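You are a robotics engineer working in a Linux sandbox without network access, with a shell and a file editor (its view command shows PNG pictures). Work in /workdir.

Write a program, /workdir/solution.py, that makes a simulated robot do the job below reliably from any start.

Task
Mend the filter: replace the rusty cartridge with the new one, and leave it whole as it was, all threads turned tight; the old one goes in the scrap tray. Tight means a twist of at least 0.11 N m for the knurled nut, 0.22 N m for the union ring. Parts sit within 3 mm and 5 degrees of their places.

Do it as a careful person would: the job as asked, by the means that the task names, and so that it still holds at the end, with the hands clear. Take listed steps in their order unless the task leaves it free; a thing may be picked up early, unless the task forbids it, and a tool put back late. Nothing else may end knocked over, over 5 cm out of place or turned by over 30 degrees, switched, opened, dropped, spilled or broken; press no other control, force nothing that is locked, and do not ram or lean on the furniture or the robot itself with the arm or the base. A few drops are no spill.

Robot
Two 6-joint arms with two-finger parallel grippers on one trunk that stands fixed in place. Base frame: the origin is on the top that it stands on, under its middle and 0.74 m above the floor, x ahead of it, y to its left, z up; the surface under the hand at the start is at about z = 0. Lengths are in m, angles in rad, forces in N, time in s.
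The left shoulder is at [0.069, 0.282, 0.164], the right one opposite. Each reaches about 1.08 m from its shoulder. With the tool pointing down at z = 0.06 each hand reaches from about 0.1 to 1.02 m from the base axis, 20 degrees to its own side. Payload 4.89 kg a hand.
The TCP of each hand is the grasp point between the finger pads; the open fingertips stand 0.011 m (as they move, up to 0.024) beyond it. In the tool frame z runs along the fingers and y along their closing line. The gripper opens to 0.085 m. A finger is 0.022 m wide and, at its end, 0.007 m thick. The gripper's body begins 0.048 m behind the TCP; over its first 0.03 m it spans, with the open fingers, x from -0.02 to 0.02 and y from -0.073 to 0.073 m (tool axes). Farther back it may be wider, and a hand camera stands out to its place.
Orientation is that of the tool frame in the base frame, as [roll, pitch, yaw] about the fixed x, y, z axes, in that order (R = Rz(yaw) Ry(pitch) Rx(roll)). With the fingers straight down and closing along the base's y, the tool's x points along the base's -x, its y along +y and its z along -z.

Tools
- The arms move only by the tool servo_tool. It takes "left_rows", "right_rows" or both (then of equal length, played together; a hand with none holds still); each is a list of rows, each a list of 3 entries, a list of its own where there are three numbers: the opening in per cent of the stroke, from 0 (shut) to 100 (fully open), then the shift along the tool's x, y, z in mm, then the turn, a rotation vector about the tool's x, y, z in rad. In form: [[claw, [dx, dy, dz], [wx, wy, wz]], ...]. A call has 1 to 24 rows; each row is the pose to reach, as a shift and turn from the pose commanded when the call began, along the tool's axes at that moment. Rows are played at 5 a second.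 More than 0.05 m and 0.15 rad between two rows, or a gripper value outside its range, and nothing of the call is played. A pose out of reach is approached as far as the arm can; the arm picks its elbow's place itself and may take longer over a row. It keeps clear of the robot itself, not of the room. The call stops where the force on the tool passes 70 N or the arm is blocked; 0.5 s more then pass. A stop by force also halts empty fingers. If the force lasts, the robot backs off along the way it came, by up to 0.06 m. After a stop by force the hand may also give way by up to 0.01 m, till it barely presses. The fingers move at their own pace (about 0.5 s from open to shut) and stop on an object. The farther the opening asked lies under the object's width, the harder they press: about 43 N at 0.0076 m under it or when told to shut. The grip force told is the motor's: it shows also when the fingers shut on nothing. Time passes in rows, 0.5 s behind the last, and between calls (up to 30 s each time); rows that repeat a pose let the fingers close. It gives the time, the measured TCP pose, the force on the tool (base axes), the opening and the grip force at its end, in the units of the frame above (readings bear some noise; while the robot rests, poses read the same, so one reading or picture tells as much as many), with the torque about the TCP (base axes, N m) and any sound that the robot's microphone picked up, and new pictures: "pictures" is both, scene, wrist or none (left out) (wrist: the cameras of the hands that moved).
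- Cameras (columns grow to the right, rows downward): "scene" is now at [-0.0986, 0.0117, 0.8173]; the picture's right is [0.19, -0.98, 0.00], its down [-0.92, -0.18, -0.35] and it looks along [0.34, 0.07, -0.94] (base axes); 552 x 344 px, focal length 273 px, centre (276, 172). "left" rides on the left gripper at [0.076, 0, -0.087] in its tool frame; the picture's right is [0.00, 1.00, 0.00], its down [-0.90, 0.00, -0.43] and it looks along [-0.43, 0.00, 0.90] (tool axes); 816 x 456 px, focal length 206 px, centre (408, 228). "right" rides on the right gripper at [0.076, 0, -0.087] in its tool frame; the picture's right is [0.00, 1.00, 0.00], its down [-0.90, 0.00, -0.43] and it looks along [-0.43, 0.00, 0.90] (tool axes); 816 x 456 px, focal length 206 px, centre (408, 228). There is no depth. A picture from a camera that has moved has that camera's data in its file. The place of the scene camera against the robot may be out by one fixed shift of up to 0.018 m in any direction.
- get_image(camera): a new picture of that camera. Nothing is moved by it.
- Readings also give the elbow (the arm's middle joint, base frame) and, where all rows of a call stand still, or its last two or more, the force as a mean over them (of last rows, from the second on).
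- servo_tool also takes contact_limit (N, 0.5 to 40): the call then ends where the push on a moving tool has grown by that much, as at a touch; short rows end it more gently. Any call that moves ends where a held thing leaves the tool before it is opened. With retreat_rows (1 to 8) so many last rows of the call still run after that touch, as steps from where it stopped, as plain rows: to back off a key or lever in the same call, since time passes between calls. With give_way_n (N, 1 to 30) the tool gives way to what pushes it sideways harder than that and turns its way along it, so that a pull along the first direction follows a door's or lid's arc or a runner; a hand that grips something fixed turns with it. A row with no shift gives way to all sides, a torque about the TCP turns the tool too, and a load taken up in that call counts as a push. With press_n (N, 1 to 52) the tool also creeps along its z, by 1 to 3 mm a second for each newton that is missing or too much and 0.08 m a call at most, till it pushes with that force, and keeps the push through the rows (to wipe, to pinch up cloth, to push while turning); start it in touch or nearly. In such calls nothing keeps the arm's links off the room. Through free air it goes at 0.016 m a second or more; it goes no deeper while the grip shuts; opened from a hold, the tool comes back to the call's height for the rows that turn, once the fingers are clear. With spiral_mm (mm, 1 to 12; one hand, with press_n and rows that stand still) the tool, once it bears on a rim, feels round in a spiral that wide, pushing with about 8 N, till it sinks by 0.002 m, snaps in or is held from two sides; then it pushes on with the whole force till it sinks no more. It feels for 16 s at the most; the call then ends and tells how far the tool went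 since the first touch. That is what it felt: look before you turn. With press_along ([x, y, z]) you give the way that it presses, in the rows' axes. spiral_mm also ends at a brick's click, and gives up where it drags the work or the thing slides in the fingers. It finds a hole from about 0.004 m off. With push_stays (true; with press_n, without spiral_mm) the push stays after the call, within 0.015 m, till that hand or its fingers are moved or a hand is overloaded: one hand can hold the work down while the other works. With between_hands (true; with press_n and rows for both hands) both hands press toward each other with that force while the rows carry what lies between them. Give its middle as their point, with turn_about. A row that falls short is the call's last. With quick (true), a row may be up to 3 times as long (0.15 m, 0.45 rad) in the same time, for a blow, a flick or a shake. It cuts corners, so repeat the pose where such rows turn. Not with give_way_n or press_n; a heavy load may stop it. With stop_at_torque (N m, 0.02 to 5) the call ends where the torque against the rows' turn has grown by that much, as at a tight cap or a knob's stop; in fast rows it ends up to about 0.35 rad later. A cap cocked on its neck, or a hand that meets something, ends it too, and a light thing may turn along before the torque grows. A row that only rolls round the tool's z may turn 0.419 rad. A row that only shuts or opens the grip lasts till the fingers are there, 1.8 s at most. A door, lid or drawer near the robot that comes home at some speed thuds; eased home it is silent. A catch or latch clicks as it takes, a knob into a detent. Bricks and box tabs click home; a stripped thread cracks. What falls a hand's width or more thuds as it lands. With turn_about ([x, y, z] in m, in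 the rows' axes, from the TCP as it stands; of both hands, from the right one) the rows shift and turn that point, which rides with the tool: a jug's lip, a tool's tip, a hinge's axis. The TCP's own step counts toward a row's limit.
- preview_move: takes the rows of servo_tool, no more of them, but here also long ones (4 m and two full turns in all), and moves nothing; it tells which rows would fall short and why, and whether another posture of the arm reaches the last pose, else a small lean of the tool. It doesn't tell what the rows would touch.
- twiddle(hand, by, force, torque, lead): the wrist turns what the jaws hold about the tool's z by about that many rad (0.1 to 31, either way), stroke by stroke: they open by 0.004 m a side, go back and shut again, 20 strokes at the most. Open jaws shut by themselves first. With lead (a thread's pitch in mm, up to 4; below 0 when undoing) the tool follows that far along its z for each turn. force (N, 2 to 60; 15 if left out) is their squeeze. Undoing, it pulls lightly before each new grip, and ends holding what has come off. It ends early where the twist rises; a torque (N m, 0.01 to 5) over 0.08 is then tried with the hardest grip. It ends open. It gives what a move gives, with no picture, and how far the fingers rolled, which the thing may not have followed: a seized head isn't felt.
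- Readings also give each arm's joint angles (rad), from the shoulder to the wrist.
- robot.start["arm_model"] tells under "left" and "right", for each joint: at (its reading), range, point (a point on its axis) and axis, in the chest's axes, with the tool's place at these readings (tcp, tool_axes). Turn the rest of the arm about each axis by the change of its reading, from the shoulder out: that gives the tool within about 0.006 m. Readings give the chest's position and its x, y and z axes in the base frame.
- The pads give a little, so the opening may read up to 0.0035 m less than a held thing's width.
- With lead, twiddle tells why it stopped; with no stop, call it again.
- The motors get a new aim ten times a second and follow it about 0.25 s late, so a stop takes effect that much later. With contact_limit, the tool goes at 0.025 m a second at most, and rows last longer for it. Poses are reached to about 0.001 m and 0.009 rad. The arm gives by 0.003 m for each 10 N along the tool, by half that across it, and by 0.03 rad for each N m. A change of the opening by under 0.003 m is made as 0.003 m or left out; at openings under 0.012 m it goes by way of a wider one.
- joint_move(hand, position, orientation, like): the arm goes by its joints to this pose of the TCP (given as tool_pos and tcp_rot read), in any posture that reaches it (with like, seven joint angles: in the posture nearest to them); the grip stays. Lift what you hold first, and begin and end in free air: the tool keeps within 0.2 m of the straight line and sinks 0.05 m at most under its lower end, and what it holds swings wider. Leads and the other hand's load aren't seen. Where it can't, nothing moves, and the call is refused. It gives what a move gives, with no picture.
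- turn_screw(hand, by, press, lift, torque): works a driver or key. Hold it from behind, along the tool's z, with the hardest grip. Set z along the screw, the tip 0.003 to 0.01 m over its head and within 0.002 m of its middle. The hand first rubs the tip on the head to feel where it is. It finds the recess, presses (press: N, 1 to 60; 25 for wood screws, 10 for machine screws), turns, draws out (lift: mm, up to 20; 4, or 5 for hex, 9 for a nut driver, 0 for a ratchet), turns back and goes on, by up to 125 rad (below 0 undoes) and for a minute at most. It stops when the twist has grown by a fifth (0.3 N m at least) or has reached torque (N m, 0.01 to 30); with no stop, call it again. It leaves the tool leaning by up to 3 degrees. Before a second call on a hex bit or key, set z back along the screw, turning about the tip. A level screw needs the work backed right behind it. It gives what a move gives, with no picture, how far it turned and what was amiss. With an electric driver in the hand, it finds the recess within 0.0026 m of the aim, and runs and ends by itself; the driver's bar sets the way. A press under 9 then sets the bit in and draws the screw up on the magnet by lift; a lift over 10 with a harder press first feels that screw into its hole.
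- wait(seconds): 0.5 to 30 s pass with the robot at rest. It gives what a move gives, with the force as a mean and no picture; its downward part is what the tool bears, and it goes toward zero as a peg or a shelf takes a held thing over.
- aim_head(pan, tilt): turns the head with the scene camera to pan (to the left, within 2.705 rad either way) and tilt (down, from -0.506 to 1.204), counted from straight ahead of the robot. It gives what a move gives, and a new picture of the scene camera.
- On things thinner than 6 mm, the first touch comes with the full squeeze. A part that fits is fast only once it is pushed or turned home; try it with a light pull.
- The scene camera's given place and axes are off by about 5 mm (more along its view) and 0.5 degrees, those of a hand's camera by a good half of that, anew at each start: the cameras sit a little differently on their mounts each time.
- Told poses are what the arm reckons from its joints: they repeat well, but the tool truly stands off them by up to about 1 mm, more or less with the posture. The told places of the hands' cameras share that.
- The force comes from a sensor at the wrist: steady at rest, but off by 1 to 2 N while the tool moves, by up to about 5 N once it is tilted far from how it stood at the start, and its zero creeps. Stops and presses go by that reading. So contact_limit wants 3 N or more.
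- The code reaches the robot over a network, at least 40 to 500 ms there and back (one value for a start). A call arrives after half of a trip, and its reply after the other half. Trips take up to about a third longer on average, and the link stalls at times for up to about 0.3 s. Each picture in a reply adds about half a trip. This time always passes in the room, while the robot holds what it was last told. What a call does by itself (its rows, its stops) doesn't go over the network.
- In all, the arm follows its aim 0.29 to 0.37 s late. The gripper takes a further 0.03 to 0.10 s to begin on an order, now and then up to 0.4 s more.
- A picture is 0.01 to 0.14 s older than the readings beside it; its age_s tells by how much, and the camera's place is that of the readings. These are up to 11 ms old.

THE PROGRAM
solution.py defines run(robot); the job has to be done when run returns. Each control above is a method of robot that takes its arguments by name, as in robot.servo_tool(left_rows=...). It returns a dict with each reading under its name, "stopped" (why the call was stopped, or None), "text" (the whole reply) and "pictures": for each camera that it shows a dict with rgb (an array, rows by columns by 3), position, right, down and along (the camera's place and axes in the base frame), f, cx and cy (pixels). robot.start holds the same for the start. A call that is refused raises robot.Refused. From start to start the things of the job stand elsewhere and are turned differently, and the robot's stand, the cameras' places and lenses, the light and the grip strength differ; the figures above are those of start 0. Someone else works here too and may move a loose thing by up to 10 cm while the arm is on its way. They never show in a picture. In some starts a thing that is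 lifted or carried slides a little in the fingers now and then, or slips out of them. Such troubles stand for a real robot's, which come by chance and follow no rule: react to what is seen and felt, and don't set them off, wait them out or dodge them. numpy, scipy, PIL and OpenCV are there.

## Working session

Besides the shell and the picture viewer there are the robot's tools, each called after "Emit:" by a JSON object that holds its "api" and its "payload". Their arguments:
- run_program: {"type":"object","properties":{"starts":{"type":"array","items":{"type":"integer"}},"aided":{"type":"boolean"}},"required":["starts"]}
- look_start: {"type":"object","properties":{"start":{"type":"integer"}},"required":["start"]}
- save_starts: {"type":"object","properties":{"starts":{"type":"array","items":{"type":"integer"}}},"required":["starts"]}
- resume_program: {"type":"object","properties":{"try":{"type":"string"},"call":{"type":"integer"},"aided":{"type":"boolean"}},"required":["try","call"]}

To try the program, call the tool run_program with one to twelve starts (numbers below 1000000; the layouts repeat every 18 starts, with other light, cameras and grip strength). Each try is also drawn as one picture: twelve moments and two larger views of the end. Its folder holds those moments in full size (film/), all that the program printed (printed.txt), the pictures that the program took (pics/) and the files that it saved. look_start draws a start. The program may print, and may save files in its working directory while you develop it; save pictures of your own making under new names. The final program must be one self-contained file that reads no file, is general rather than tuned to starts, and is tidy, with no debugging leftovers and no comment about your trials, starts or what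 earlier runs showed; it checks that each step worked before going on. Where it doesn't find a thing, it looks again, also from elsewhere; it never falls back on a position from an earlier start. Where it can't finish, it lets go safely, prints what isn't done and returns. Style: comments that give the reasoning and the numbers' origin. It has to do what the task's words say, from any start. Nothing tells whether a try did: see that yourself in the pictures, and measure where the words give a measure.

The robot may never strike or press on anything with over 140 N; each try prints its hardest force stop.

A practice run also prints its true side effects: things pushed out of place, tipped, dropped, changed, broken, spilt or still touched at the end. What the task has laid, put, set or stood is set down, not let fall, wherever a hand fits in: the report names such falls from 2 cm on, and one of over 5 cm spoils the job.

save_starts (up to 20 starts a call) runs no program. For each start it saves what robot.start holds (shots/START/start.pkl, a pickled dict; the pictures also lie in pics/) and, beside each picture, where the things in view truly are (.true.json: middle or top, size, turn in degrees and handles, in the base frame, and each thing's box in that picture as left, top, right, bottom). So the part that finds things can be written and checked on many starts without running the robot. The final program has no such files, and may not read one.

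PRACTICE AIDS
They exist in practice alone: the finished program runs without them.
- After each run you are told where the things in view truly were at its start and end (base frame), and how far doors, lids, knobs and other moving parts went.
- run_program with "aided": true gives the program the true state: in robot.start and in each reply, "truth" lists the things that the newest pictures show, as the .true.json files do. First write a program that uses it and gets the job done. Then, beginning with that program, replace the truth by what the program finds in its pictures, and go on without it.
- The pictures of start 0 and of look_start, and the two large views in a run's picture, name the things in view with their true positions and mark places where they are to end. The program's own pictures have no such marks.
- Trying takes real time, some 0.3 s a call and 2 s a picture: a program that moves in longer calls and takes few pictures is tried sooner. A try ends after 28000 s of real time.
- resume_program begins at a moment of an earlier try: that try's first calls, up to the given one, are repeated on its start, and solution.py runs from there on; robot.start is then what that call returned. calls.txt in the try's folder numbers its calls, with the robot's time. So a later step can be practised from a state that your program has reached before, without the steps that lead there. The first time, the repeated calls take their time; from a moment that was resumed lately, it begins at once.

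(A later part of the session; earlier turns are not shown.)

Emit:
{"api": "run_program", "payload": {"starts": [0,16], "aided": true}}

```text
start 0: the program ran to its end; ended at 598 s after 296 calls; force stops 0; side effects: none; picture: runs/009_start0/film.png
truly, at the start (base frame, m): new cartridge middle [0.227, -0.025, 0.038], turned -11.0 degrees; end disc middle [0.19, 0.15, 0.15], turned -90.0 degrees; filter bowl middle [0.19, 0.15, 0.122], turned -90.0 degrees; knurled nut middle [0.19, 0.15, 0.161], turned -90.0 degrees; union ring middle [0.19, 0.15, 0.065], turned -90.0 degrees; rusty cartridge middle [0.19, 0.15, 0.109], turned -90.0 degrees; scrap tray top [0.21, -0.18, 0.004], turned -90.0 degrees; leaflet middle [0.436, 0.163, 0.133], turned -87.0 degrees
truly, at the end (base frame, m): new cartridge middle [0.19, 0.15, 0.109], turned -12.0 degrees; end disc middle [0.19, 0.15, 0.151], turned -105.0 degrees; filter bowl middle [0.19, 0.15, 0.122], turned -91.0 degrees; knurled nut middle [0.19, 0.15, 0.166], turned 39.0 degrees; union ring middle [0.19, 0.15, 0.065], turned -58.0 degrees; rusty cartridge middle [0.21, -0.18, 0.042], turned -90.0 degrees; scrap tray top [0.21, -0.18, 0.004], turned -90.0 degrees; leaflet middle [0.436, 0.163, 0.133], turned -87.0 degrees; scrap tray middle [0.21, -0.18, 0.013], turned -90.0 degrees
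 0)]  
pic ring 1.36 -0.15 t502 p[0.188  0.1404 0.0754] y1.31 F[-0.9 -0.3  3.7] Tz0.01 w0.0589 g42.4 [('union ', [0.19, 0.15, 0.068], -174.0, 0)]  
pic ring 1.56 -0.13 t511 p[0.1878 0.1406 0.0748] y1.31 F[-1.2  0.1  3.9] Tz0.00 w0.0589 g42.9 [('union ', [0.19, 0.15, 0.068], 117.0, 0)]  
pic ring 1.75 -0.23 t518 p[0.188  0.1409 0.0742] y1.31 F[1.  0.8 0.1] Tz-0.08 w0.0589 g43.4 [('union ', [0.19, 0.15, 0.068], 47.0, 0)]  
pic ring 1.94 -0.26 t526 p[0.1878 0.1406 0.0747] y1.31 F[-1.1 -0.5  5.9] Tz0.02 w0.0585 g42.2 [('union ', [0.19, 0.15, 0.067], -22.0, 0)]  
pic ring 2.14 -0.16 t534 p[0.1878 0.1405 0.0736] y1.31 F[ 0.5 -3.4  1.8] Tz-0.01 w0.0585 g42.9 [('union ', [0.19, 0.15, 0.067], -93.0, 0)]  
pic ring 2.33 -0.19 t543 p[0.188  0.1413 0.0736] y1.31 F[ 1.   0.  -0.6] Tz-0.06 w0.0585 g42.7 [('union ', [0.19, 0.15, 0.066], -163.0, 0)]  
pic ring 2.53 -0.11 t551 p[0.1877 0.1408 0.0734] y1.31 F[ 1.1 -0.4  1.6] Tz0.02 w0.0589 g42.8 [('union ', [0.19, 0.15, 0.066], 126.0, 0)]  
pic ring 2.72 -0.15 t560 p[0.1877 0.1412 0.0727] y1.31 F[ 0.7 -3.6 -0.3] Tz0.05 w0.0589 g43.1 [('union ', [0.19, 0.15, 0.066], 57.0, 0)]  
pic ring 2.92 -0.13 t570 p[0.1882 0.1414 0.0727] y1.31 F[ 1.7 -1.2 -0.1] Tz0.08 w0.0589 g42.6 [('union ', [0.19, 0.15, 0.065], -14.0, 0)]  
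pic ring 3.01 -0.13 t579 p[0.1931 0.1419 0.0727] y1.94 F[-0.5 -3.8  2.8] Tz-0.47 w0.0589 g42.9 [('union ', [0.19, 0.15, 0.065], -52.0, 0)] stopped in row 13 (right hand): the torque grew by the amount asked; the commanded pose is now the measured on 
pic tight      t582 p[0.193  0.1418 0.0726] y1.89 F[-0.3  2.7  7.2] Tz-0.11 w0.0589 g42.4 [('union ', [0.19, 0.15, 0.065], -53.0, 0)]  
pic tight      t584 p[0.1926 0.1417 0.0726] y1.84 F[0.  4.6 4.7] Tz0.45 w0.0589 g42.4 [('union ', [0.19, 0.15, 0.065], -55.0, 0)]  
pic tight      t587 p[0.1923 0.1418 0.0726] y1.79 F[-1.6  4.5  2.1] Tz0.74 w0.0589 g43.1 [('union ', [0.19, 0.15, 0.065], -58.0, 0)]  
open           t590 p[0.1922 0.1418 0.0726] y1.79 F[-0.7 -0.4  0.3] Tz-0.06 w0.0847 g0.0 []  
pic side       t592 p[0.1966 0.121  0.134 ] y1.79 F[-0.9 -1.2 -0.2] Tz-0.10 w0.0847 g0.1 [('union ', [0.19, 0.15, 0.065], -58.0, 0)]  
pic end        t597 p[0.2424 0.0012 0.3409] y0.00 F[ 0.  -0.4  0.1] Tz0.00 w0.0847 g0.0 [('union ', [0.19, 0.15, 0.065], -58.0, 0), ('filter', [0.19, 0.15, 0.122], -91.0, 0), ('knurle', [0.19, 0.15, 0.166], 39.0, 0), ('end di', [0.19, 0.15, 0.151], -105.0, 0), ('rusty ', [0.21, -0.18, 0.042], -90.0, 0), ('new ca', [0.19, 0.15, 0.109], -12.0, 0)]

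start 16: the program ran to its end; ended at 548 s after 286 calls; force stops 0; side effects: none; picture: runs/009_start16/film.png
truly, at the start (base frame, m): new cartridge middle [0.077, 0.067, 0.038], turned 69.0 degrees; end disc middle [0.14, 0.15, 0.15], turned -90.0 degrees; filter bowl middle [0.14, 0.15, 0.122], turned -90.0 degrees; knurled nut middle [0.14, 0.15, 0.161], turned -90.0 degrees; union ring middle [0.14, 0.15, 0.065], turned -90.0 degrees; rusty cartridge middle [0.14, 0.15, 0.109], turned -90.0 degrees; scrap tray top [0.13, -0.077, 0.004], turned 83.0 degrees; leaflet middle [0.394, 0.267, 0.133], turned -69.0 degrees; scrap tray middle [0.13, -0.077, 0.013], turned 83.0 degrees
truly, at the end (base frame, m): new cartridge middle [0.14, 0.151, 0.109], turned 75.0 degrees; end disc middle [0.14, 0.15, 0.151], turned -104.0 degrees; filter bowl middle [0.14, 0.15, 0.122], turned -90.0 degrees; knurled nut middle [0.252, 0.191, 0.006], turned -110.0 degrees; union ring middle [0.14, 0.15, 0.07], turned -138.0 degrees; rusty cartridge middle [0.13, -0.078, 0.042], turned -90.0 degrees; scrap tray top [0.13, -0.077, 0.004], turned 83.0 degrees; scrap tray middle [0.13, -0.077, 0.013], turned 83.0 degrees; leaflet middle [0.394, 0.267, 0.133], turned -69.0 degrees
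 31  33  37  38  40
  43  47  51  57  63  68  71  72  61]
[ 90. 160.]
pic side       t508 p[0.1671 0.1392 0.134 ] y2.79 F[-1.4  0.7 -3.2] Tz-0.04 w0.0853 g0.0 [('union ', [0.14, 0.15, 0.071], -41.0, 0)]  
pic at ring    t511 p[0.1486 0.1464 0.0767] y2.79 F[-1.4  0.2 -2.9] Tz-0.14 w0.0853 g0.1 []  
pic ring 0.19 -0.07 t516 p[0.1403 0.1406 0.077 ] y1.58 F[0.9 0.8 0.4] Tz0.12 w0.0589 g42.8 [('union ', [0.14, 0.15, 0.071], -111.0, 0)] stopped in row 10 (right hand): the torque grew by the amount asked; the commanded pose is now the measured on 
pic tight      t522 p[0.1493 0.1459 0.0767] y2.74 F[ 1.6  1.6 -3.4] Tz-0.05 w0.0589 g43.0 [('union ', [0.14, 0.15, 0.071], -113.0, 0)]  
pic tight      t524 p[0.1491 0.1456 0.0766] y2.69 F[ 1.6  1.4 -2.9] Tz-0.01 w0.0589 g42.3 [('union ', [0.14, 0.15, 0.071], -116.0, 0)]  
pic tight      t526 p[0.1489 0.1451 0.0766] y2.64 F[ 3.1  1.1 -3. ] Tz-0.06 w0.0589 g42.5 [('union ', [0.14, 0.15, 0.071], -119.0, 0)]  
pic tight      t528 p[0.1486 0.1447 0.0765] y2.59 F[ 3.3  1.4 -3.1] Tz-0.09 w0.0589 g43.2 [('union ', [0.14, 0.15, 0.071], -122.0, 0)]  
pic tight      t529 p[0.1484 0.1443 0.0765] y2.54 F[ 4.4  1.4 -3. ] Tz0.01 w0.0589 g42.8 [('union ', [0.14, 0.15, 0.071], -124.0, 0)]  
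pic tight      t531 p[0.1483 0.144  0.0766] y2.49 F[ 4.   1.1 -2.5] Tz-0.04 w0.0589 g42.6 [('union ', [0.14, 0.15, 0.071], -127.0, 0)]  
pic tight      t533 p[0.148  0.1436 0.0766] y2.44 F[ 3.7  0.6 -3.9] Tz0.00 w0.0589 g43.0 [('union ', [0.14, 0.15, 0.071], -130.0, 0)]  
pic tight      t535 p[0.1473 0.143  0.0765] y2.39 F[ 4.2  0.9 -3.4] Tz0.06 w0.0589 g42.4 [('union ', [0.14, 0.15, 0.071], -133.0, 0)]  
pic tight      t537 p[0.147  0.1427 0.0765] y2.34 F[ 3.6  1.6 -2.7] Tz-0.06 w0.0589 g43.0 [('union ', [0.14, 0.15, 0.071], -136.0, 0)]  
pic tight      t538 p[0.1467 0.1426 0.0764] y2.29 F[ 2.9  1.3 -3.3] Tz-0.02 w0.0589 g42.9 [('union ', [0.14, 0.15, 0.07], -138.0, 0)]  
open           t540 p[0.1462 0.1426 0.0764] y2.29 F[ 0.2  0.8 -3.7] Tz-0.04 w0.0849 g0.1 []  
pic side       t542 p[0.1586 0.1272 0.1342] y2.29 F[ 0.6  0.9 -3. ] Tz0.05 w0.0849 g0.2 [('union ', [0.14, 0.15, 0.07], -138.0, 0)]  
pic end        t548 p[ 0.2396 -0.0008  0.3406] y0.00 F[-0.1  0.  -0.3] Tz-0.01 w0.0849 g0.1 [('union ', [0.14, 0.15, 0.07], -138.0, 0), ('filter', [0.14, 0.15, 0.122], -90.0, 0), ('knurle', [0.252, 0.191, 0.006], -110.0, 0), ('end di', [0.14, 0.15, 0.151], -104.0, 0), ('rusty ', [0.13, -0.078, 0.042], -90.0, 0), ('new ca', [0.14, 0.151, 0.109], 75.0, 0)]
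```

```bash
cd /workdir; ls runs
```

```text
002_start0
003_start8
004_start8
005_start8
006_start8
007_start8
007_start9
008_start0
008_start16
009_start0
009_start16
```

```bash
cd /workdir; sed -e 's/stopped in row/STOP/; s/(right hand): the//; s/the commanded pose.*//; s/by as much as was asked//' runs/009_start0/printed.txt | grep -v 'pic cal\|pic side\|^ring\|^pic over ' | cut -c1-175 | sed -n '1,82p'
```

```text
left (0.14, np.float64(1.2000000000000002))
left q [-1.204  0.059  0.     0.583  0.641  1.569 -0.003] None
pic overview   t7 p[ 2.394e-01 -3.000e-04  3.404e-01] y0.00 F[ 0.7 -0.6  0.1] Tz0.00 w0.0851 g0.0 []  
pic overview   t10 p[0.2192 0.1702 0.3397] y0.00 F[ 0.3 -0.1  0.3] Tz0.04 w0.0851 g0.1 []  
sector [-47 -36 -25 -14  -2  10  15  19  23  27  33  35  27  22  19  19  23  29
  36  45  55  51  39  28  19  11   4]
[ 80. 150.]
pic at ring    t31 p[0.1881 0.1403 0.0714] y1.40 F[-0.8 -0.2  0.4] Tz-0.08 w0.0851 g0.1 []  
pull           t130 p[0.1984 0.1453 0.0778] y2.62 F[ 6.1  2.8 -8.5] Tz-0.21 w0.0585 g43.3 []  
pull           t140 p[0.1974 0.1449 0.0816] y2.62 F[ 0.1 -1.4  0.6] Tz-0.18 w0.0589 g42.1 []  
pic at bowl    t148 p[0.1886 0.1496 0.1594] y1.57 F[ 0.3 -0.7  0.3] Tz0.03 w0.0665 g0.1 []  
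pic grip       t150 p[0.189  0.1499 0.1601] y1.57 F[ 0.6 -0.9  0.6] Tz0.03 w0.0437 g42.3 [('union ', [0.19, 0.15, 0.071], -43.0, 0), ('filter', [0.189, 0.15, 0.122], -90.0, 0)
lift           t152 p[0.1889 0.1495 0.1902] y1.57 F[ 0.7 -1.4 -1.7] Tz-0.03 w0.0437 g42.1 []  
pic lift       t154 p[0.1889 0.1494 0.2902] y1.57 F[-0.8 -0.1 -0.9] Tz0.00 w0.0437 g42.7 [('union ', [0.189, 0.15, 0.195], -43.0, 0), ('filter', [0.189, 0.149, 0.252], -90.0, 
spot (np.float64(0.07364068207460434), array([ 0.38, -0.16]))
down           t161 p[ 0.3793 -0.1598  0.094 ] y1.57 F[-0.2 -0.7  0.7] Tz0.02 w0.0437 g42.8 [] STOP 5  force on the tool changed ; 
pic put        t163 p[ 0.3793 -0.1598  0.094 ] y1.57 F[-0.4 -0.8  0.2] Tz0.02 w0.0665 g0.0 [('filter', [0.379, -0.16, 0.056], -90.0, 0)]  
pic nut        t167 p[0.1895 0.1497 0.2103] y1.57 F[ 0.3 -0.8  0.1] Tz0.02 w0.0403 g0.1 []  
pic at nut     t182 p[0.19   0.1499 0.1811] y-1.73 F[ 0.8 -0.5  0.4] Tz0.03 w0.0403 g0.1 []  
nut 0.91       t187 p[0.1899 0.1499 0.1825] y3.97 F[-0.3 -0.2 -0.6] Tz0.01 w0.0228 g42.9 []  
nut 1.81       t196 p[0.19   0.15   0.1828] y3.97 F[-0.3 -0.9  0.2] Tz0.00 w0.0228 g39.4 []  
nut 2.72       t204 p[0.19   0.1497 0.1842] y3.97 F[ 0.  -0.5  0. ] Tz-0.02 w0.0228 g42.9 []  
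nut 3.63       t212 p[0.1899 0.1502 0.1849] y3.97 F[ 0.2 -0.5 -0.2] Tz0.02 w0.0228 g42.4 []  
nut 4.54       t220 p[0.1901 0.1501 0.1857] y3.97 F[-0.6 -0.7  0.1] Tz-0.02 w0.0228 g42.6 []  
nut 5.44       t229 p[0.1901 0.1501 0.1868] y3.97 F[ 0.3 -0.5 -0.1] Tz0.00 w0.0228 g41.8 []  
pull           t230 p[0.1901 0.1501 0.1868] y3.97 F[ 0.8  0.3 -8.4] Tz0.03 w0.0228 g41.6 []  
nut 6.35       t240 p[0.1898 0.1497 0.1874] y3.97 F[-0.2 -1.3  0. ] Tz0.03 w0.0224 g42.0 []  
pull           t242 p[0.1901 0.15   0.1905] y3.97 F[ 0.8 -0.5 -0.9] Tz0.00 w0.0224 g42.4 []  
pic lift       t244 p[0.1899 0.1497 0.2103] y3.97 F[ 0.5 -1.8 -0.7] Tz0.03 w0.0224 g42.2 [('knurle', [0.19, 0.15, 0.19], 34.0, 0)]  
spot (np.float64(0.06376148791321246), array([ 0.36, -0.28]))
down           t252 p[ 0.36   -0.28    0.0296] y1.57 F[ 0.7 -0.5  0.4] Tz0.01 w0.022 g41.0 [] STOP 4  force on the tool changed ; 
pic put        t253 p[ 0.3599 -0.28    0.0296] y1.57 F[ 0.5 -0.6 -0.1] Tz0.01 w0.0452 g0.1 [('knurle', [0.36, -0.28, 0.006], -105.0, 0)]  
pic at disc    t262 p[0.1897 0.15   0.1709] y1.57 F[ 0.5 -0.7  0.5] Tz0.01 w0.0524 g0.2 []  
pic grip       t264 p[0.1897 0.15   0.171 ] y1.57 F[ 0.1 -1.1  0.5] Tz0.01 w0.0334 g42.3 []  
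pic lift       t266 p[0.1894 0.1497 0.2107] y1.57 F[ 0.4 -0.6 -0.5] Tz0.01 w0.0334 g43.0 [('end di', [0.189, 0.15, 0.19], -90.0, 1)]  
spot (np.float64(0.044965677151164514), array([0.1 , 0.26]))
down           t272 p[0.0998 0.2601 0.0251] y1.57 F[ 0.2 -1.4  1. ] Tz0.02 w0.0334 g42.3 [] STOP 5  force on the tool changed ; 
pic put        t274 p[0.0997 0.2601 0.025 ] y1.57 F[-0.3 -1.3  0.3] Tz0.03 w0.0551 g0.0 [('end di', [0.1, 0.26, 0.005], -90.0, 0)]  
pic at cart    t280 p[0.1902 0.15   0.1448] y1.57 F[-0.1 -1.   0. ] Tz0.01 w0.0505 g0.1 []  
pic grip       t282 p[0.1903 0.1501 0.1449] y1.57 F[-0.1 -1.1  0.3] Tz0.02 w0.03 g43.1 []  
pic lift       t285 p[0.1902 0.1496 0.2551] y1.57 F[ 0.3 -0.6 -0.7] Tz0.02 w0.03 g43.1 [('rusty ', [0.19, 0.15, 0.219], -90.0, 0)]  
(np.float64(0.03), np.float64(1.5707963267948966))
pic tray       t288 p[ 0.2102 -0.1804  0.1994] y1.57 F[ 0.  -1.1 -0.5] Tz0.04 w0.03 g42.8 []  
[ 0.21 -0.18] [ 0.21 -0.18]
down           t293 p[ 0.2103 -0.1798  0.0777] y1.57 F[ 0.5 -0.6  1.2] Tz0.03 w0.03 g42.9 [] STOP 5  force on the tool changed ; 
pic put        t294 p[ 0.2102 -0.1799  0.0777] y1.57 F[ 0.4 -0.9  0.4] Tz0.03 w0.0498 g0.0 [('rusty ', [0.21, -0.18, 0.042], -90.0, 0)]  
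pick new cartridge [ 0.227 -0.025] 0.03 1.5707963267948966
pic above      t298 p[ 0.2268 -0.0255  0.1344] y1.57 F[ 0.5 -1.4  0.7] Tz0.04 w0.0547 g0.1 [('new ca', [0.227, -0.025, 0.038], -11.0, 0)]  
pic at         t306 p[ 0.2267 -0.025   0.0739] y1.57 F[ 0.1 -0.9  0.6] Tz0.03 w0.0547 g0.1 [('new ca', [0.227, -0.025, 0.038], -11.0, 0)]  
pic grip       t308 p[ 0.2266 -0.0251  0.0741] y1.57 F[ 0.2 -0.7  0.4] Tz0.04 w0.0293 g42.9 [('new ca', [0.227, -0.025, 0.038], -12.0, 0)]  
in             t323 p[0.1896 0.1498 0.1654] y1.57 F[ 0.4 -1.9  0.3] Tz0.01 w0.0293 g42.6 []  
pic seated     t325 p[0.1901 0.1502 0.1451] y1.57 F[-0.5 -0.6  1.3] Tz0.04 w0.0293 g42.2 [('new ca', [0.19, 0.151, 0.109], -12.0, 0)] STOP 8  force on the tool changed ; 
pic rel        t327 p[0.1894 0.1491 0.1449] y1.57 F[-0.5 -1.4  0.5] Tz0.04 w0.0502 g0.0 [('new ca', [0.19, 0.15, 0.109], -12.0, 0)]  
pick end disc [0.1  0.26] 0.02176152251184142 1.832595714594046
pic above      t331 p[0.0992 0.2585 0.0856] y1.83 F[ 0.3 -0.7  0.5] Tz0.03 w0.0551 g0.1 [('end di', [0.1, 0.26, 0.005], -90.0, 0)]  
pic at         t335 p[0.1    0.2603 0.0256] y1.83 F[ 0.2 -1.5 -0.2] Tz0.03 w0.0551 g0.1 [('end di', [0.1, 0.26, 0.005], -90.0, 0)]  
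pic grip       t338 p[0.1    0.2603 0.0256] y1.83 F[ 0.3 -1.2  0.3] Tz0.01 w0.0323 g42.4 [('end di', [0.1, 0.26, 0.005], -90.0, 0)]  
pic seated     t346 p[0.1897 0.1498 0.1716] y1.57 F[ 0.4 -0.6  0.5] Tz0.02 w0.0323 g42.1 [('end di', [0.19, 0.15, 0.151], -105.0, 0)] STOP 11  force on the tool changed ; 
pic rel        t348 p[0.1897 0.1497 0.1716] y1.57 F[ 0.6 -0.6 -0. ] Tz0.03 w0.0505 g0.1 [('end di', [0.19, 0.15, 0.151], -105.0, 0), ('rusty ', [0.21, -0.18, 0.042], -90.0, 0)
pick knurled nut [ 0.36 -0.28] 0.03 1.5707963267948966
pic above      t353 p[ 0.3597 -0.2808  0.0854] y1.57 F[ 0.  -0.8  0. ] Tz0.02 w0.0456 g0.1 [('knurle', [0.36, -0.28, 0.006], -105.0, 0)]  
pic at         t355 p[ 0.3599 -0.2799  0.0264] y1.57 F[ 0.8 -0.8  0.7] Tz0.02 w0.0456 g0.0 [('knurle', [0.36, -0.28, 0.006], -105.0, 0)]  
pic grip       t357 p[ 0.3596 -0.28    0.0265] y1.57 F[ 0.6 -0.9  0.8] Tz0.04 w0.022 g42.6 [('knurle', [0.359, -0.28, 0.006], -105.0, 0)]  
pic on rod     t371 p[0.1898 0.15   0.1888] y3.97 F[ 0.6 -0.6  0.3] Tz0.03 w0.022 g43.1 [('knurle', [0.19, 0.15, 0.167], 32.0, 0)] STOP 7  force on the tool changed ; 
pic screw      t376 p[0.1899 0.1499 0.1881] y-1.04 F[ 0.9 -0.7  0.6] Tz0.09 w0.022 g43.0 [('knurle', [0.19, 0.15, 0.166], 106.0, 0), ('end di', [0.19, 0.15, 0.151], -105.0, 0)
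pic tight      t378 p[0.1899 0.15   0.1881] y-1.14 F[ 0.3 -1.  -0.2] Tz0.02 w0.022 g43.0 [('knurle', [0.19, 0.15, 0.166], 102.0, 0)]  
pic tight      t380 p[0.1899 0.15   0.1881] y-1.24 F[ 0.2 -1.2  0.2] Tz0.06 w0.022 g42.2 [('knurle', [0.19, 0.15, 0.166], 97.0, 0)]  
pic tight      t382 p[0.1899 0.15   0.1881] y-1.34 F[ 0.8 -0.8  0.2] Tz0.05 w0.022 g43.0 [('knurle', [0.19, 0.15, 0.166], 91.0, 0)]  
pic tight      t384 p[0.1899 0.15   0.1881] y-1.44 F[ 0.7 -0.9 -0. ] Tz0.03 w0.022 g43.3 [('knurle', [0.19, 0.15, 0.166], 85.0, 0)]  
pic tight      t386 p[0.1899 0.15   0.1881] y-1.54 F[ 0.4 -0.7  0.1] Tz0.02 w0.022 g42.9 [('knurle', [0.19, 0.15, 0.166], 79.0, 0)]  
pic tight      t393 p[0.19   0.15   0.1883] y3.87 F[ 0.5 -0.9  0.2] Tz0.05 w0.0228 g42.9 [('knurle', [0.19, 0.15, 0.166], 74.0, 0)]  
pic tight      t395 p[0.1901 0.15   0.1882] y3.77 F[ 0.5 -1.  -0. ] Tz0.02 w0.0228 g43.0 [('knurle', [0.19, 0.15, 0.166], 68.0, 0)]  
pic tight      t397 p[0.1901 0.15   0.1882] y3.67 F[ 0.6 -0.8  0.4] Tz0.04 w0.0228 g42.8 [('knurle', [0.19, 0.15, 0.166], 62.0, 0)]  
pic tight      t399 p[0.1901 0.15   0.1882] y3.57 F[-0.  -1.2  0.1] Tz0.03 w0.0228 g42.7 [('knurle', [0.19, 0.15, 0.166], 56.0, 0)]  
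pic tight      t401 p[0.1901 0.1499 0.1882] y3.47 F[ 0.3 -0.8  0. ] Tz0.02 w0.0228 g42.5 [('knurle', [0.19, 0.15, 0.166], 51.0, 0)]  
pic tight      t403 p[0.1901 0.1499 0.1882] y3.37 F[ 0.5 -0.4 -0.1] Tz0.04 w0.0228 g42.6 [('knurle', [0.19, 0.15, 0.166], 45.0, 0)]  
pic tight      t405 p[0.1901 0.1499 0.1882] y3.27 F[ 0.4 -0.5 -0.1] Tz0.03 w0.0228 g42.9 [('knurle', [0.19, 0.15, 0.166], 39.0, 0)]  
pic rel        t407 p[0.1901 0.1499 0.1881] y3.27 F[ 0.3 -0.2 -0.1] Tz0.02 w0.0395 g0.1 [('knurle', [0.19, 0.15, 0.166], 39.0, 0), ('end di', [0.19, 0.15, 0.151], -105.0, 0), 
pick filter bowl [ 0.379 -0.16 ] 0.03 1.5707963267948966
pic above      t412 p[ 0.3927 -0.151   0.1539] y1.57 F[ 0.4 -0.3  0.2] Tz0.03 w0.0657 g0.0 [('filter', [0.379, -0.16, 0.056], -90.0, 0)]  
pic at         t419 p[ 0.3786 -0.1602  0.0938] y1.57 F[ 0.7 -0.7  0. ] Tz0.00 w0.0657 g0.0 [('filter', [0.385, -0.159, 0.056], -91.0, 0)]  
pic grip       t422 p[ 0.3792 -0.1595  0.0943] y1.57 F[ 0.5 -0.8 -0.2] Tz0.00 w0.0437 g43.0 [('filter', [0.379, -0.16, 0.056], -91.0, 0)]  
```

```bash
cd /workdir; f() { sed -e 's/stopped in row/STOP/; s/(right hand): the//; s/the commanded pose.*//; s/by as much as was asked//' $1 | grep -v 'pic cal\|pic side\|^ring\|^nut\|^pull\|tight' | cut -c1-215; }; f runs/009_start0/printed.txt | sed -n '62,74p' | cut -c1-190; echo; f runs/009_start16/printed.txt | sed -n '7,62p' | grep -v '^pic at\|^spot\|^pic rel\|^in'
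```

```text
pic rel        t407 p[0.1901 0.1499 0.1881] y3.27 F[ 0.3 -0.2 -0.1] Tz0.02 w0.0395 g0.1 [('knurle', [0.19, 0.15, 0.166], 39.0, 0), ('end di', [0.19, 0.15, 0.151], -105.0, 0), ('rusty ', [0.2
pick filter bowl [ 0.379 -0.16 ] 0.03 1.5707963267948966
pic above      t412 p[ 0.3927 -0.151   0.1539] y1.57 F[ 0.4 -0.3  0.2] Tz0.03 w0.0657 g0.0 [('filter', [0.379, -0.16, 0.056], -90.0, 0)]  
pic at         t419 p[ 0.3786 -0.1602  0.0938] y1.57 F[ 0.7 -0.7  0. ] Tz0.00 w0.0657 g0.0 [('filter', [0.385, -0.159, 0.056], -91.0, 0)]  
pic grip       t422 p[ 0.3792 -0.1595  0.0943] y1.57 F[ 0.5 -0.8 -0.2] Tz0.00 w0.0437 g43.0 [('filter', [0.379, -0.16, 0.056], -91.0, 0)]  
pic over rod   t432 p[0.19   0.1502 0.2805] y1.57 F[-0.5 -1.  -0.7] Tz0.02 w0.0437 g42.6 [('union ', [0.19, 0.15, 0.185], -43.0, 0), ('filter', [0.19, 0.15, 0.242], -91.0, 0)]  
in             t437 p[0.1902 0.1502 0.18  ] y1.57 F[ 0.3 -1.  -0.5] Tz0.02 w0.0437 g42.7 []  
pic seated     t439 p[0.1904 0.1503 0.1602] y1.57 F[-0.3  0.1  0.8] Tz0.03 w0.0437 g42.1 [('union ', [0.19, 0.15, 0.071], -43.0, 0), ('filter', [0.191, 0.15, 0.122], -91.0, 0)] STOP 8  force
pic rel        t441 p[0.1904 0.1503 0.1602] y1.57 F[-0.2 -0.2 -0.1] Tz0.02 w0.0665 g0.2 [('union ', [0.19, 0.15, 0.071], -43.0, 0), ('filter', [0.191, 0.15, 0.122], -91.0, 0)]  
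sector [-47 -36 -25 -14  -2  10  15  19  23  27  29  31  34  38  45  54  63  74
  83  77  63  51  39  28  19  11   4]
[ 75. 145.]
pic at ring    t449 p[0.1978 0.1446 0.077 ] y2.53 F[-0.4 -1.3  0.7] Tz-0.15 w0.0851 g0.1 []  

[ 90. 160.]
pic grip       t142 p[0.1395 0.1501 0.1602] y1.57 F[ 0.8  0.8 -0.4] Tz0.00 w0.0437 g42.8 [('union ', [0.14, 0.15, 0.071], -42.0, 0), ('filter', [0.139, 0.15, 0.122], -90.0, 0)]  
lift           t144 p[0.1393 0.1497 0.1902] y1.57 F[-0.1  0.4 -1.6] Tz0.00 w0.0437 g42.5 []  
pic lift       t145 p[0.1391 0.1499 0.2895] y1.57 F[ 0.5  0.5 -1.5] Tz-0.01 w0.0437 g43.2 [('union ', [0.139, 0.15, 0.194], -42.0, 0), ('filter', [0.139, 0.15, 0.251], -90.0, 0)]  
pic over       t150 p[ 0.2992 -0.0395  0.1063] y1.57 F[ 0.2 -0.2 -0.8] Tz0.00 w0.0437 g42.7 [('filter', [0.299, -0.039, 0.068], -90.0, 0)]  
down           t152 p[ 0.2997 -0.0392  0.0941] y1.57 F[-0.6  0.1  0.2] Tz0.01 w0.0437 g42.9 [] STOP 5  force on the tool changed ; 
pic put        t153 p[ 0.2997 -0.0392  0.0941] y1.57 F[-0.4  0.  -0.5] Tz0.00 w0.0663 g0.1 [('filter', [0.299, -0.039, 0.056], -90.0, 0)]  
pic nut        t157 p[0.1396 0.1497 0.2108] y1.57 F[-0.6  0.7 -0.8] Tz0.00 w0.0403 g0.0 []  
pic lift       t237 p[0.1396 0.1486 0.2106] y4.05 F[ 0.   0.6 -0.5] Tz-0.01 w0.0223 g38.2 [('knurle', [0.139, 0.149, 0.19], 36.0, 0)]  
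pic over       t242 p[0.2598 0.1191 0.0386] y1.57 F[ 0.   0.1 -0.4] Tz0.01 w0.0223 g38.6 [('knurle', [0.259, 0.12, 0.018], -106.0, 0)]  
down           t244 p[0.2597 0.12   0.0262] y1.57 F[-0.2 -0.3 -0.8] Tz0.01 w0.0223 g38.6 [] STOP 5  force on the tool changed ; 
pic put        t245 p[0.2597 0.1199 0.0261] y1.57 F[-0.3 -0.4 -1. ] Tz0.01 w0.0453 g0.0 [('knurle', [0.259, 0.12, 0.006], -106.0, 0)]  
pic grip       t256 p[0.1398 0.1495 0.1716] y1.57 F[-0.2 -0.1 -0.2] Tz0.01 w0.0335 g42.9 []  
pic lift       t258 p[0.1396 0.149  0.2103] y1.57 F[-0.7  0.7 -1. ] Tz0.00 w0.0335 g42.9 [('end di', [0.139, 0.15, 0.189], -91.0, 1)]  
pic over       t263 p[ 0.2795 -0.1606  0.0379] y1.57 F[-0.5  0.1  0.5] Tz0.01 w0.0329 g39.4 [('end di', [0.279, -0.16, 0.018], -103.0, 1)]  
down           t265 p[ 0.2794 -0.1606  0.025 ] y1.57 F[ 0.4 -0.4  1. ] Tz0.01 w0.0329 g39.2 [] STOP 5  force on the tool changed ; 
pic put        t266 p[ 0.2793 -0.1606  0.025 ] y1.57 F[ 0.2 -0.3  0.2] Tz0.02 w0.0555 g0.0 [('end di', [0.279, -0.16, 0.005], -103.0, 0)]  
pic grip       t279 p[0.1403 0.1502 0.1452] y1.57 F[-0.8  0.1 -0.1] Tz0.00 w0.0301 g42.1 []  
pic lift       t281 p[0.1399 0.1498 0.2551] y1.57 F[-0.5  1.  -0.8] Tz0.01 w0.0301 g42.2 [('rusty ', [0.14, 0.149, 0.218], -90.0, 0)]  
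(np.float64(0.03), np.float64(1.5707963267948966))
pic tray       t284 p[ 0.1303 -0.0775  0.2007] y1.57 F[-0.3  0.8 -0.1] Tz0.00 w0.0301 g43.0 []  
[ 0.13  -0.077] [ 0.13  -0.077]
pic over       t286 p[ 0.1299 -0.0773  0.0901] y1.57 F[0.4 0.6 0.5] Tz0.01 w0.0301 g42.3 [('rusty ', [0.13, -0.078, 0.053], -90.0, 0)]  
down           t288 p[ 0.1299 -0.077   0.0782] y1.57 F[-0.3 -0.2  0.5] Tz0.01 w0.0301 g42.6 [] STOP 5  force on the tool changed ; 
pic put        t290 p[ 0.1299 -0.077   0.0781] y1.57 F[-0.4 -0.4 -0. ] Tz0.02 w0.0496 g0.0 [('rusty ', [0.13, -0.078, 0.042], -90.0, 0)]  
pick new cartridge [0.077 0.067] 0.004177827663664126 1.5707963267948966
pic above      t293 p[0.0775 0.0675 0.1346] y1.57 F[-0.9  0.3  0. ] Tz0.01 w0.0549 g0.1 [('new ca', [0.077, 0.067, 0.038], 69.0, 0)]  
pic grip       t302 p[0.0775 0.0664 0.0739] y1.57 F[ 0.3  0.1 -0.6] Tz0.01 w0.0295 g42.1 [('new ca', [0.077, 0.067, 0.038], 70.0, 0)]  
pic over rod   t306 p[0.14   0.1498 0.2502] y1.57 F[ 0.2 -0.1  0. ] Tz0.00 w0.0288 g43.0 [('new ca', [0.139, 0.15, 0.214], 75.0, 0)]  
pic seated     t313 p[0.1405 0.1503 0.145 ] y1.57 F[-0.1 -1.3  0.6] Tz0.01 w0.0288 g43.1 [('new ca', [0.14, 0.151, 0.109], 75.0, 0)] STOP 8  force on the tool changed ; 
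pick end disc [ 0.279 -0.16 ] 0.03 1.5707963267948966
pic above      t320 p[ 0.2791 -0.1601  0.0849] y1.57 F[ 0.1  0.5 -0.6] Tz0.01 w0.0549 g0.1 [('end di', [0.279, -0.16, 0.005], -103.0, 0)]  
pic grip       t329 p[ 0.2788 -0.16    0.0259] y1.57 F[-0.1 -0.3  0.4] Tz0.01 w0.0325 g42.8 [('end di', [0.278, -0.16, 0.005], -104.0, 0)]  
pic over rod   t335 p[0.1398 0.1498 0.1974] y1.57 F[ 0.   1.1 -1. ] Tz-0.01 w0.0325 g42.8 [('end di', [0.14, 0.15, 0.176], -104.0, 0)]  
pic seated     t338 p[0.14   0.1499 0.1721] y1.57 F[-0.9 -0.2  0.3] Tz0.01 w0.0325 g42.7 [('end di', [0.14, 0.15, 0.151], -104.0, 0)] STOP 11  force on the tool changed ; 
pick knurled nut [0.259 0.12 ] 0.0294764012244017 1.832595714594046
pic above      t344 p[0.259  0.12   0.0853] y1.83 F[-0.3  1.   0.2] Tz0.01 w0.0456 g0.0 [('knurle', [0.259, 0.12, 0.006], -106.0, 0)]  
pic grip       t348 p[0.2589 0.1199 0.0257] y1.83 F[ 0.2  0.  -0.2] Tz0.01 w0.0 g34.4 [('knurle', [0.252, 0.191, 0.006], -110.0, 0)]  
pic over rod   t353 p[0.1399 0.1498 0.1969] y4.05 F[ 0.1  0.3 -0.5] Tz0.01 w0.0 g34.1 [('knurle', [0.252, 0.191, 0.006], -110.0, 0)]  
pic on rod     t355 p[0.1402 0.1496 0.19  ] y4.05 F[-0.3  0.   0.7] Tz0.00 w0.0 g34.7 [('knurle', [0.252, 0.191, 0.006], -110.0, 0)] STOP 6  force on the tool changed ; 
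pic screw      t360 p[0.1395 0.1501 0.19  ] y-1.65 F[-0.8  0.2  3.8] Tz0.00 w0.0 g34.7 [('knurle', [0.252, 0.191, 0.006], -110.0, 0), ('end di', [0.14, 0.15, 0.151], -104.0, 0)]  
pic screw      t370 p[0.1402 0.1497 0.1881] y-1.65 F[ 0.3  0.6 -0.8] Tz0.01 w0.0121 g0.0 [('knurle', [0.252, 0.191, 0.006], -110.0, 0), ('end di', [0.14, 0.15, 0.151], -104.0, 0)]  
```

```bash
cd /workdir; grep -B2 -A1 'down           t252' runs/009_start0/printed.txt | cut -c1-170; grep '^pic over rod' runs/009_start0/printed.txt | cut -c1-170; grep '^pic ring' runs/009_start0/printed.txt | head -4 | cut -c1-150;  grep '^ring' runs/009_start0/printed.txt | head -18 | cut -c1-100; grep -A1 'pic above      t344' runs/009_start16/printed.txt | cut -c1-170;ls runs/009_start0/pics/*.png | wc -l
```

```text
spot (np.float64(0.06376148791321246), array([ 0.36, -0.28]))
pic over       t249 p[ 0.3596 -0.2798  0.0383] y1.57 F[-0.2 -1.1 -0.5] Tz0.04 w0.022 g41.2 [('knurle', [0.36, -0.28, 0.014], -105.0, 0)]  
down           t252 p[ 0.36   -0.28    0.0296] y1.57 F[ 0.7 -0.5  0.4] Tz0.01 w0.022 g41.0 [] stopped in row 4 (right hand): the force on the tool changed by as much as w
pic put        t253 p[ 0.3599 -0.28    0.0296] y1.57 F[ 0.5 -0.6 -0.1] Tz0.01 w0.0452 g0.1 [('knurle', [0.36, -0.28, 0.006], -105.0, 0)]  
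pic over rod   t318 p[0.1894 0.1499 0.2499] y1.57 F[ 0.3 -1.2 -0.1] Tz0.02 w0.0293 g42.5 [('new ca', [0.189, 0.15, 0.213], -12.0, 0)]  
pic over rod   t343 p[0.1901 0.15   0.1969] y1.57 F[ 0.1 -1.1  0.2] Tz0.02 w0.0323 g42.3 [('end di', [0.19, 0.15, 0.176], -105.0, 0)]  
pic over rod   t368 p[0.1905 0.1502 0.197 ] y3.97 F[ 0.4 -1.  -0.4] Tz0.02 w0.022 g43.4 [('knurle', [0.191, 0.15, 0.175], 32.0, 0)]  
pic over rod   t432 p[0.19   0.1502 0.2805] y1.57 F[-0.5 -1.  -0.7] Tz0.02 w0.0437 g42.6 [('union ', [0.19, 0.15, 0.185], -43.0, 0), ('filter', [0.19, 0.15, 0.242], -91.0
pic ring 0.19 -0.17 t455 p[0.1878 0.1405 0.0771] y1.31 F[0.3 1.  4.1] Tz0.11 w0.0585 g43.0 [('union ', [0.19, 0.15, 0.071], -112.0, 0)]  
pic ring 0.39 -0.13 t463 p[0.1876 0.1407 0.0769] y1.31 F[-2.   0.8  5.7] Tz-0.01 w0.0585 g42.3 [('union ', [0.19, 0.15, 0.07], 177.0, 0)]  
pic ring 0.58 -0.17 t471 p[0.1881 0.1409 0.0764] y1.31 F[-2.8 -0.4  2.5] Tz-0.06 w0.0585 g42.9 [('union ', [0.19, 0.15, 0.07], 107.0, 0)]  
pic ring 0.78 -0.17 t479 p[0.1878 0.1405 0.0765] y1.31 F[-1.5 -0.1  2.7] Tz0.03 w0.0589 g43.2 [('union ', [0.19, 0.15, 0.069], 36.0, 0)]  
ring 0.19      t36 p[0.1983 0.1451 0.0721] y2.62 F[3.7 0.3 0.9] Tz-0.22 w0.0585 g42.4 []  
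ring 0.39      t43 p[0.1989 0.145  0.0728] y2.62 F[2.5 0.3 2.5] Tz-0.22 w0.0585 g42.8 []  
ring 0.58      t49 p[0.1989 0.145  0.0733] y2.62 F[ 3.  -0.7  2.9] Tz-0.23 w0.0585 g42.9 []  
ring 0.78      t56 p[0.1987 0.145  0.0737] y2.62 F[3.3 0.1 3.9] Tz-0.17 w0.0589 g42.5 []  
ring 0.97      t62 p[0.1986 0.145  0.0741] y2.62 F[2.8 0.2 4. ] Tz-0.19 w0.0589 g42.6 []  
ring 1.17      t69 p[0.1987 0.1449 0.0741] y2.62 F[ 3.4 -0.1  1.3] Tz-0.26 w0.0589 g42.6 []  
ring 1.36      t76 p[0.1988 0.1449 0.0748] y2.62 F[2.9 0.7 2.9] Tz-0.19 w0.0589 g42.6 []  
ring 1.56      t82 p[0.1988 0.145  0.0751] y2.62 F[3.4 0.  3.7] Tz-0.20 w0.0589 g43.0 []  
ring 1.75      t89 p[0.1987 0.145  0.0761] y2.62 F[ 2.9 -1.   3.9] Tz-0.21 w0.0589 g42.6 []  
ring 1.94      t96 p[0.1989 0.1449 0.076 ] y2.62 F[ 2.4 -1.4  2.9] Tz-0.22 w0.0589 g43.0 []  
ring 2.14      t102 p[0.1987 0.1449 0.0762] y2.62 F[ 2.5 -5.3  3.7] Tz-0.21 w0.0585 g43.0 []  
ring 2.33      t109 p[0.1986 0.145  0.0765] y2.62 F[ 3.9 -3.8  0.9] Tz-0.21 w0.0585 g42.9 []  
ring 2.53      t116 p[0.1987 0.1449 0.0771] y2.62 F[ 2.5 -1.5  3.3] Tz-0.24 w0.0585 g42.7 []  
ring 2.72      t122 p[0.1989 0.1449 0.0776] y2.62 F[ 2.3 -5.3  3.6] Tz-0.14 w0.0585 g42.8 []  
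ring 2.92      t128 p[0.1985 0.1452 0.0777] y2.62 F[3.5 0.8 4. ] Tz-0.18 w0.0585 g42.8 []  
ring 3.11      t138 p[0.1982 0.1451 0.0779] y2.62 F[ 3.2 -0.5  0.7] Tz-0.14 w0.0589 g42.5 []  
pic above      t344 p[0.259  0.12   0.0853] y1.83 F[-0.3  1.   0.2] Tz0.01 w0.0456 g0.0 [('knurle', [0.259, 0.12, 0.006], -106.0, 0)]  
pic at         t345 p[0.2591 0.1201 0.0258] y1.83 F[ 0.3  0.1 -0.2] Tz0.02 w0.0456 g0.0 [('knurle', [0.252, 0.191, 0.006], -110.0, 0)]  
98
```

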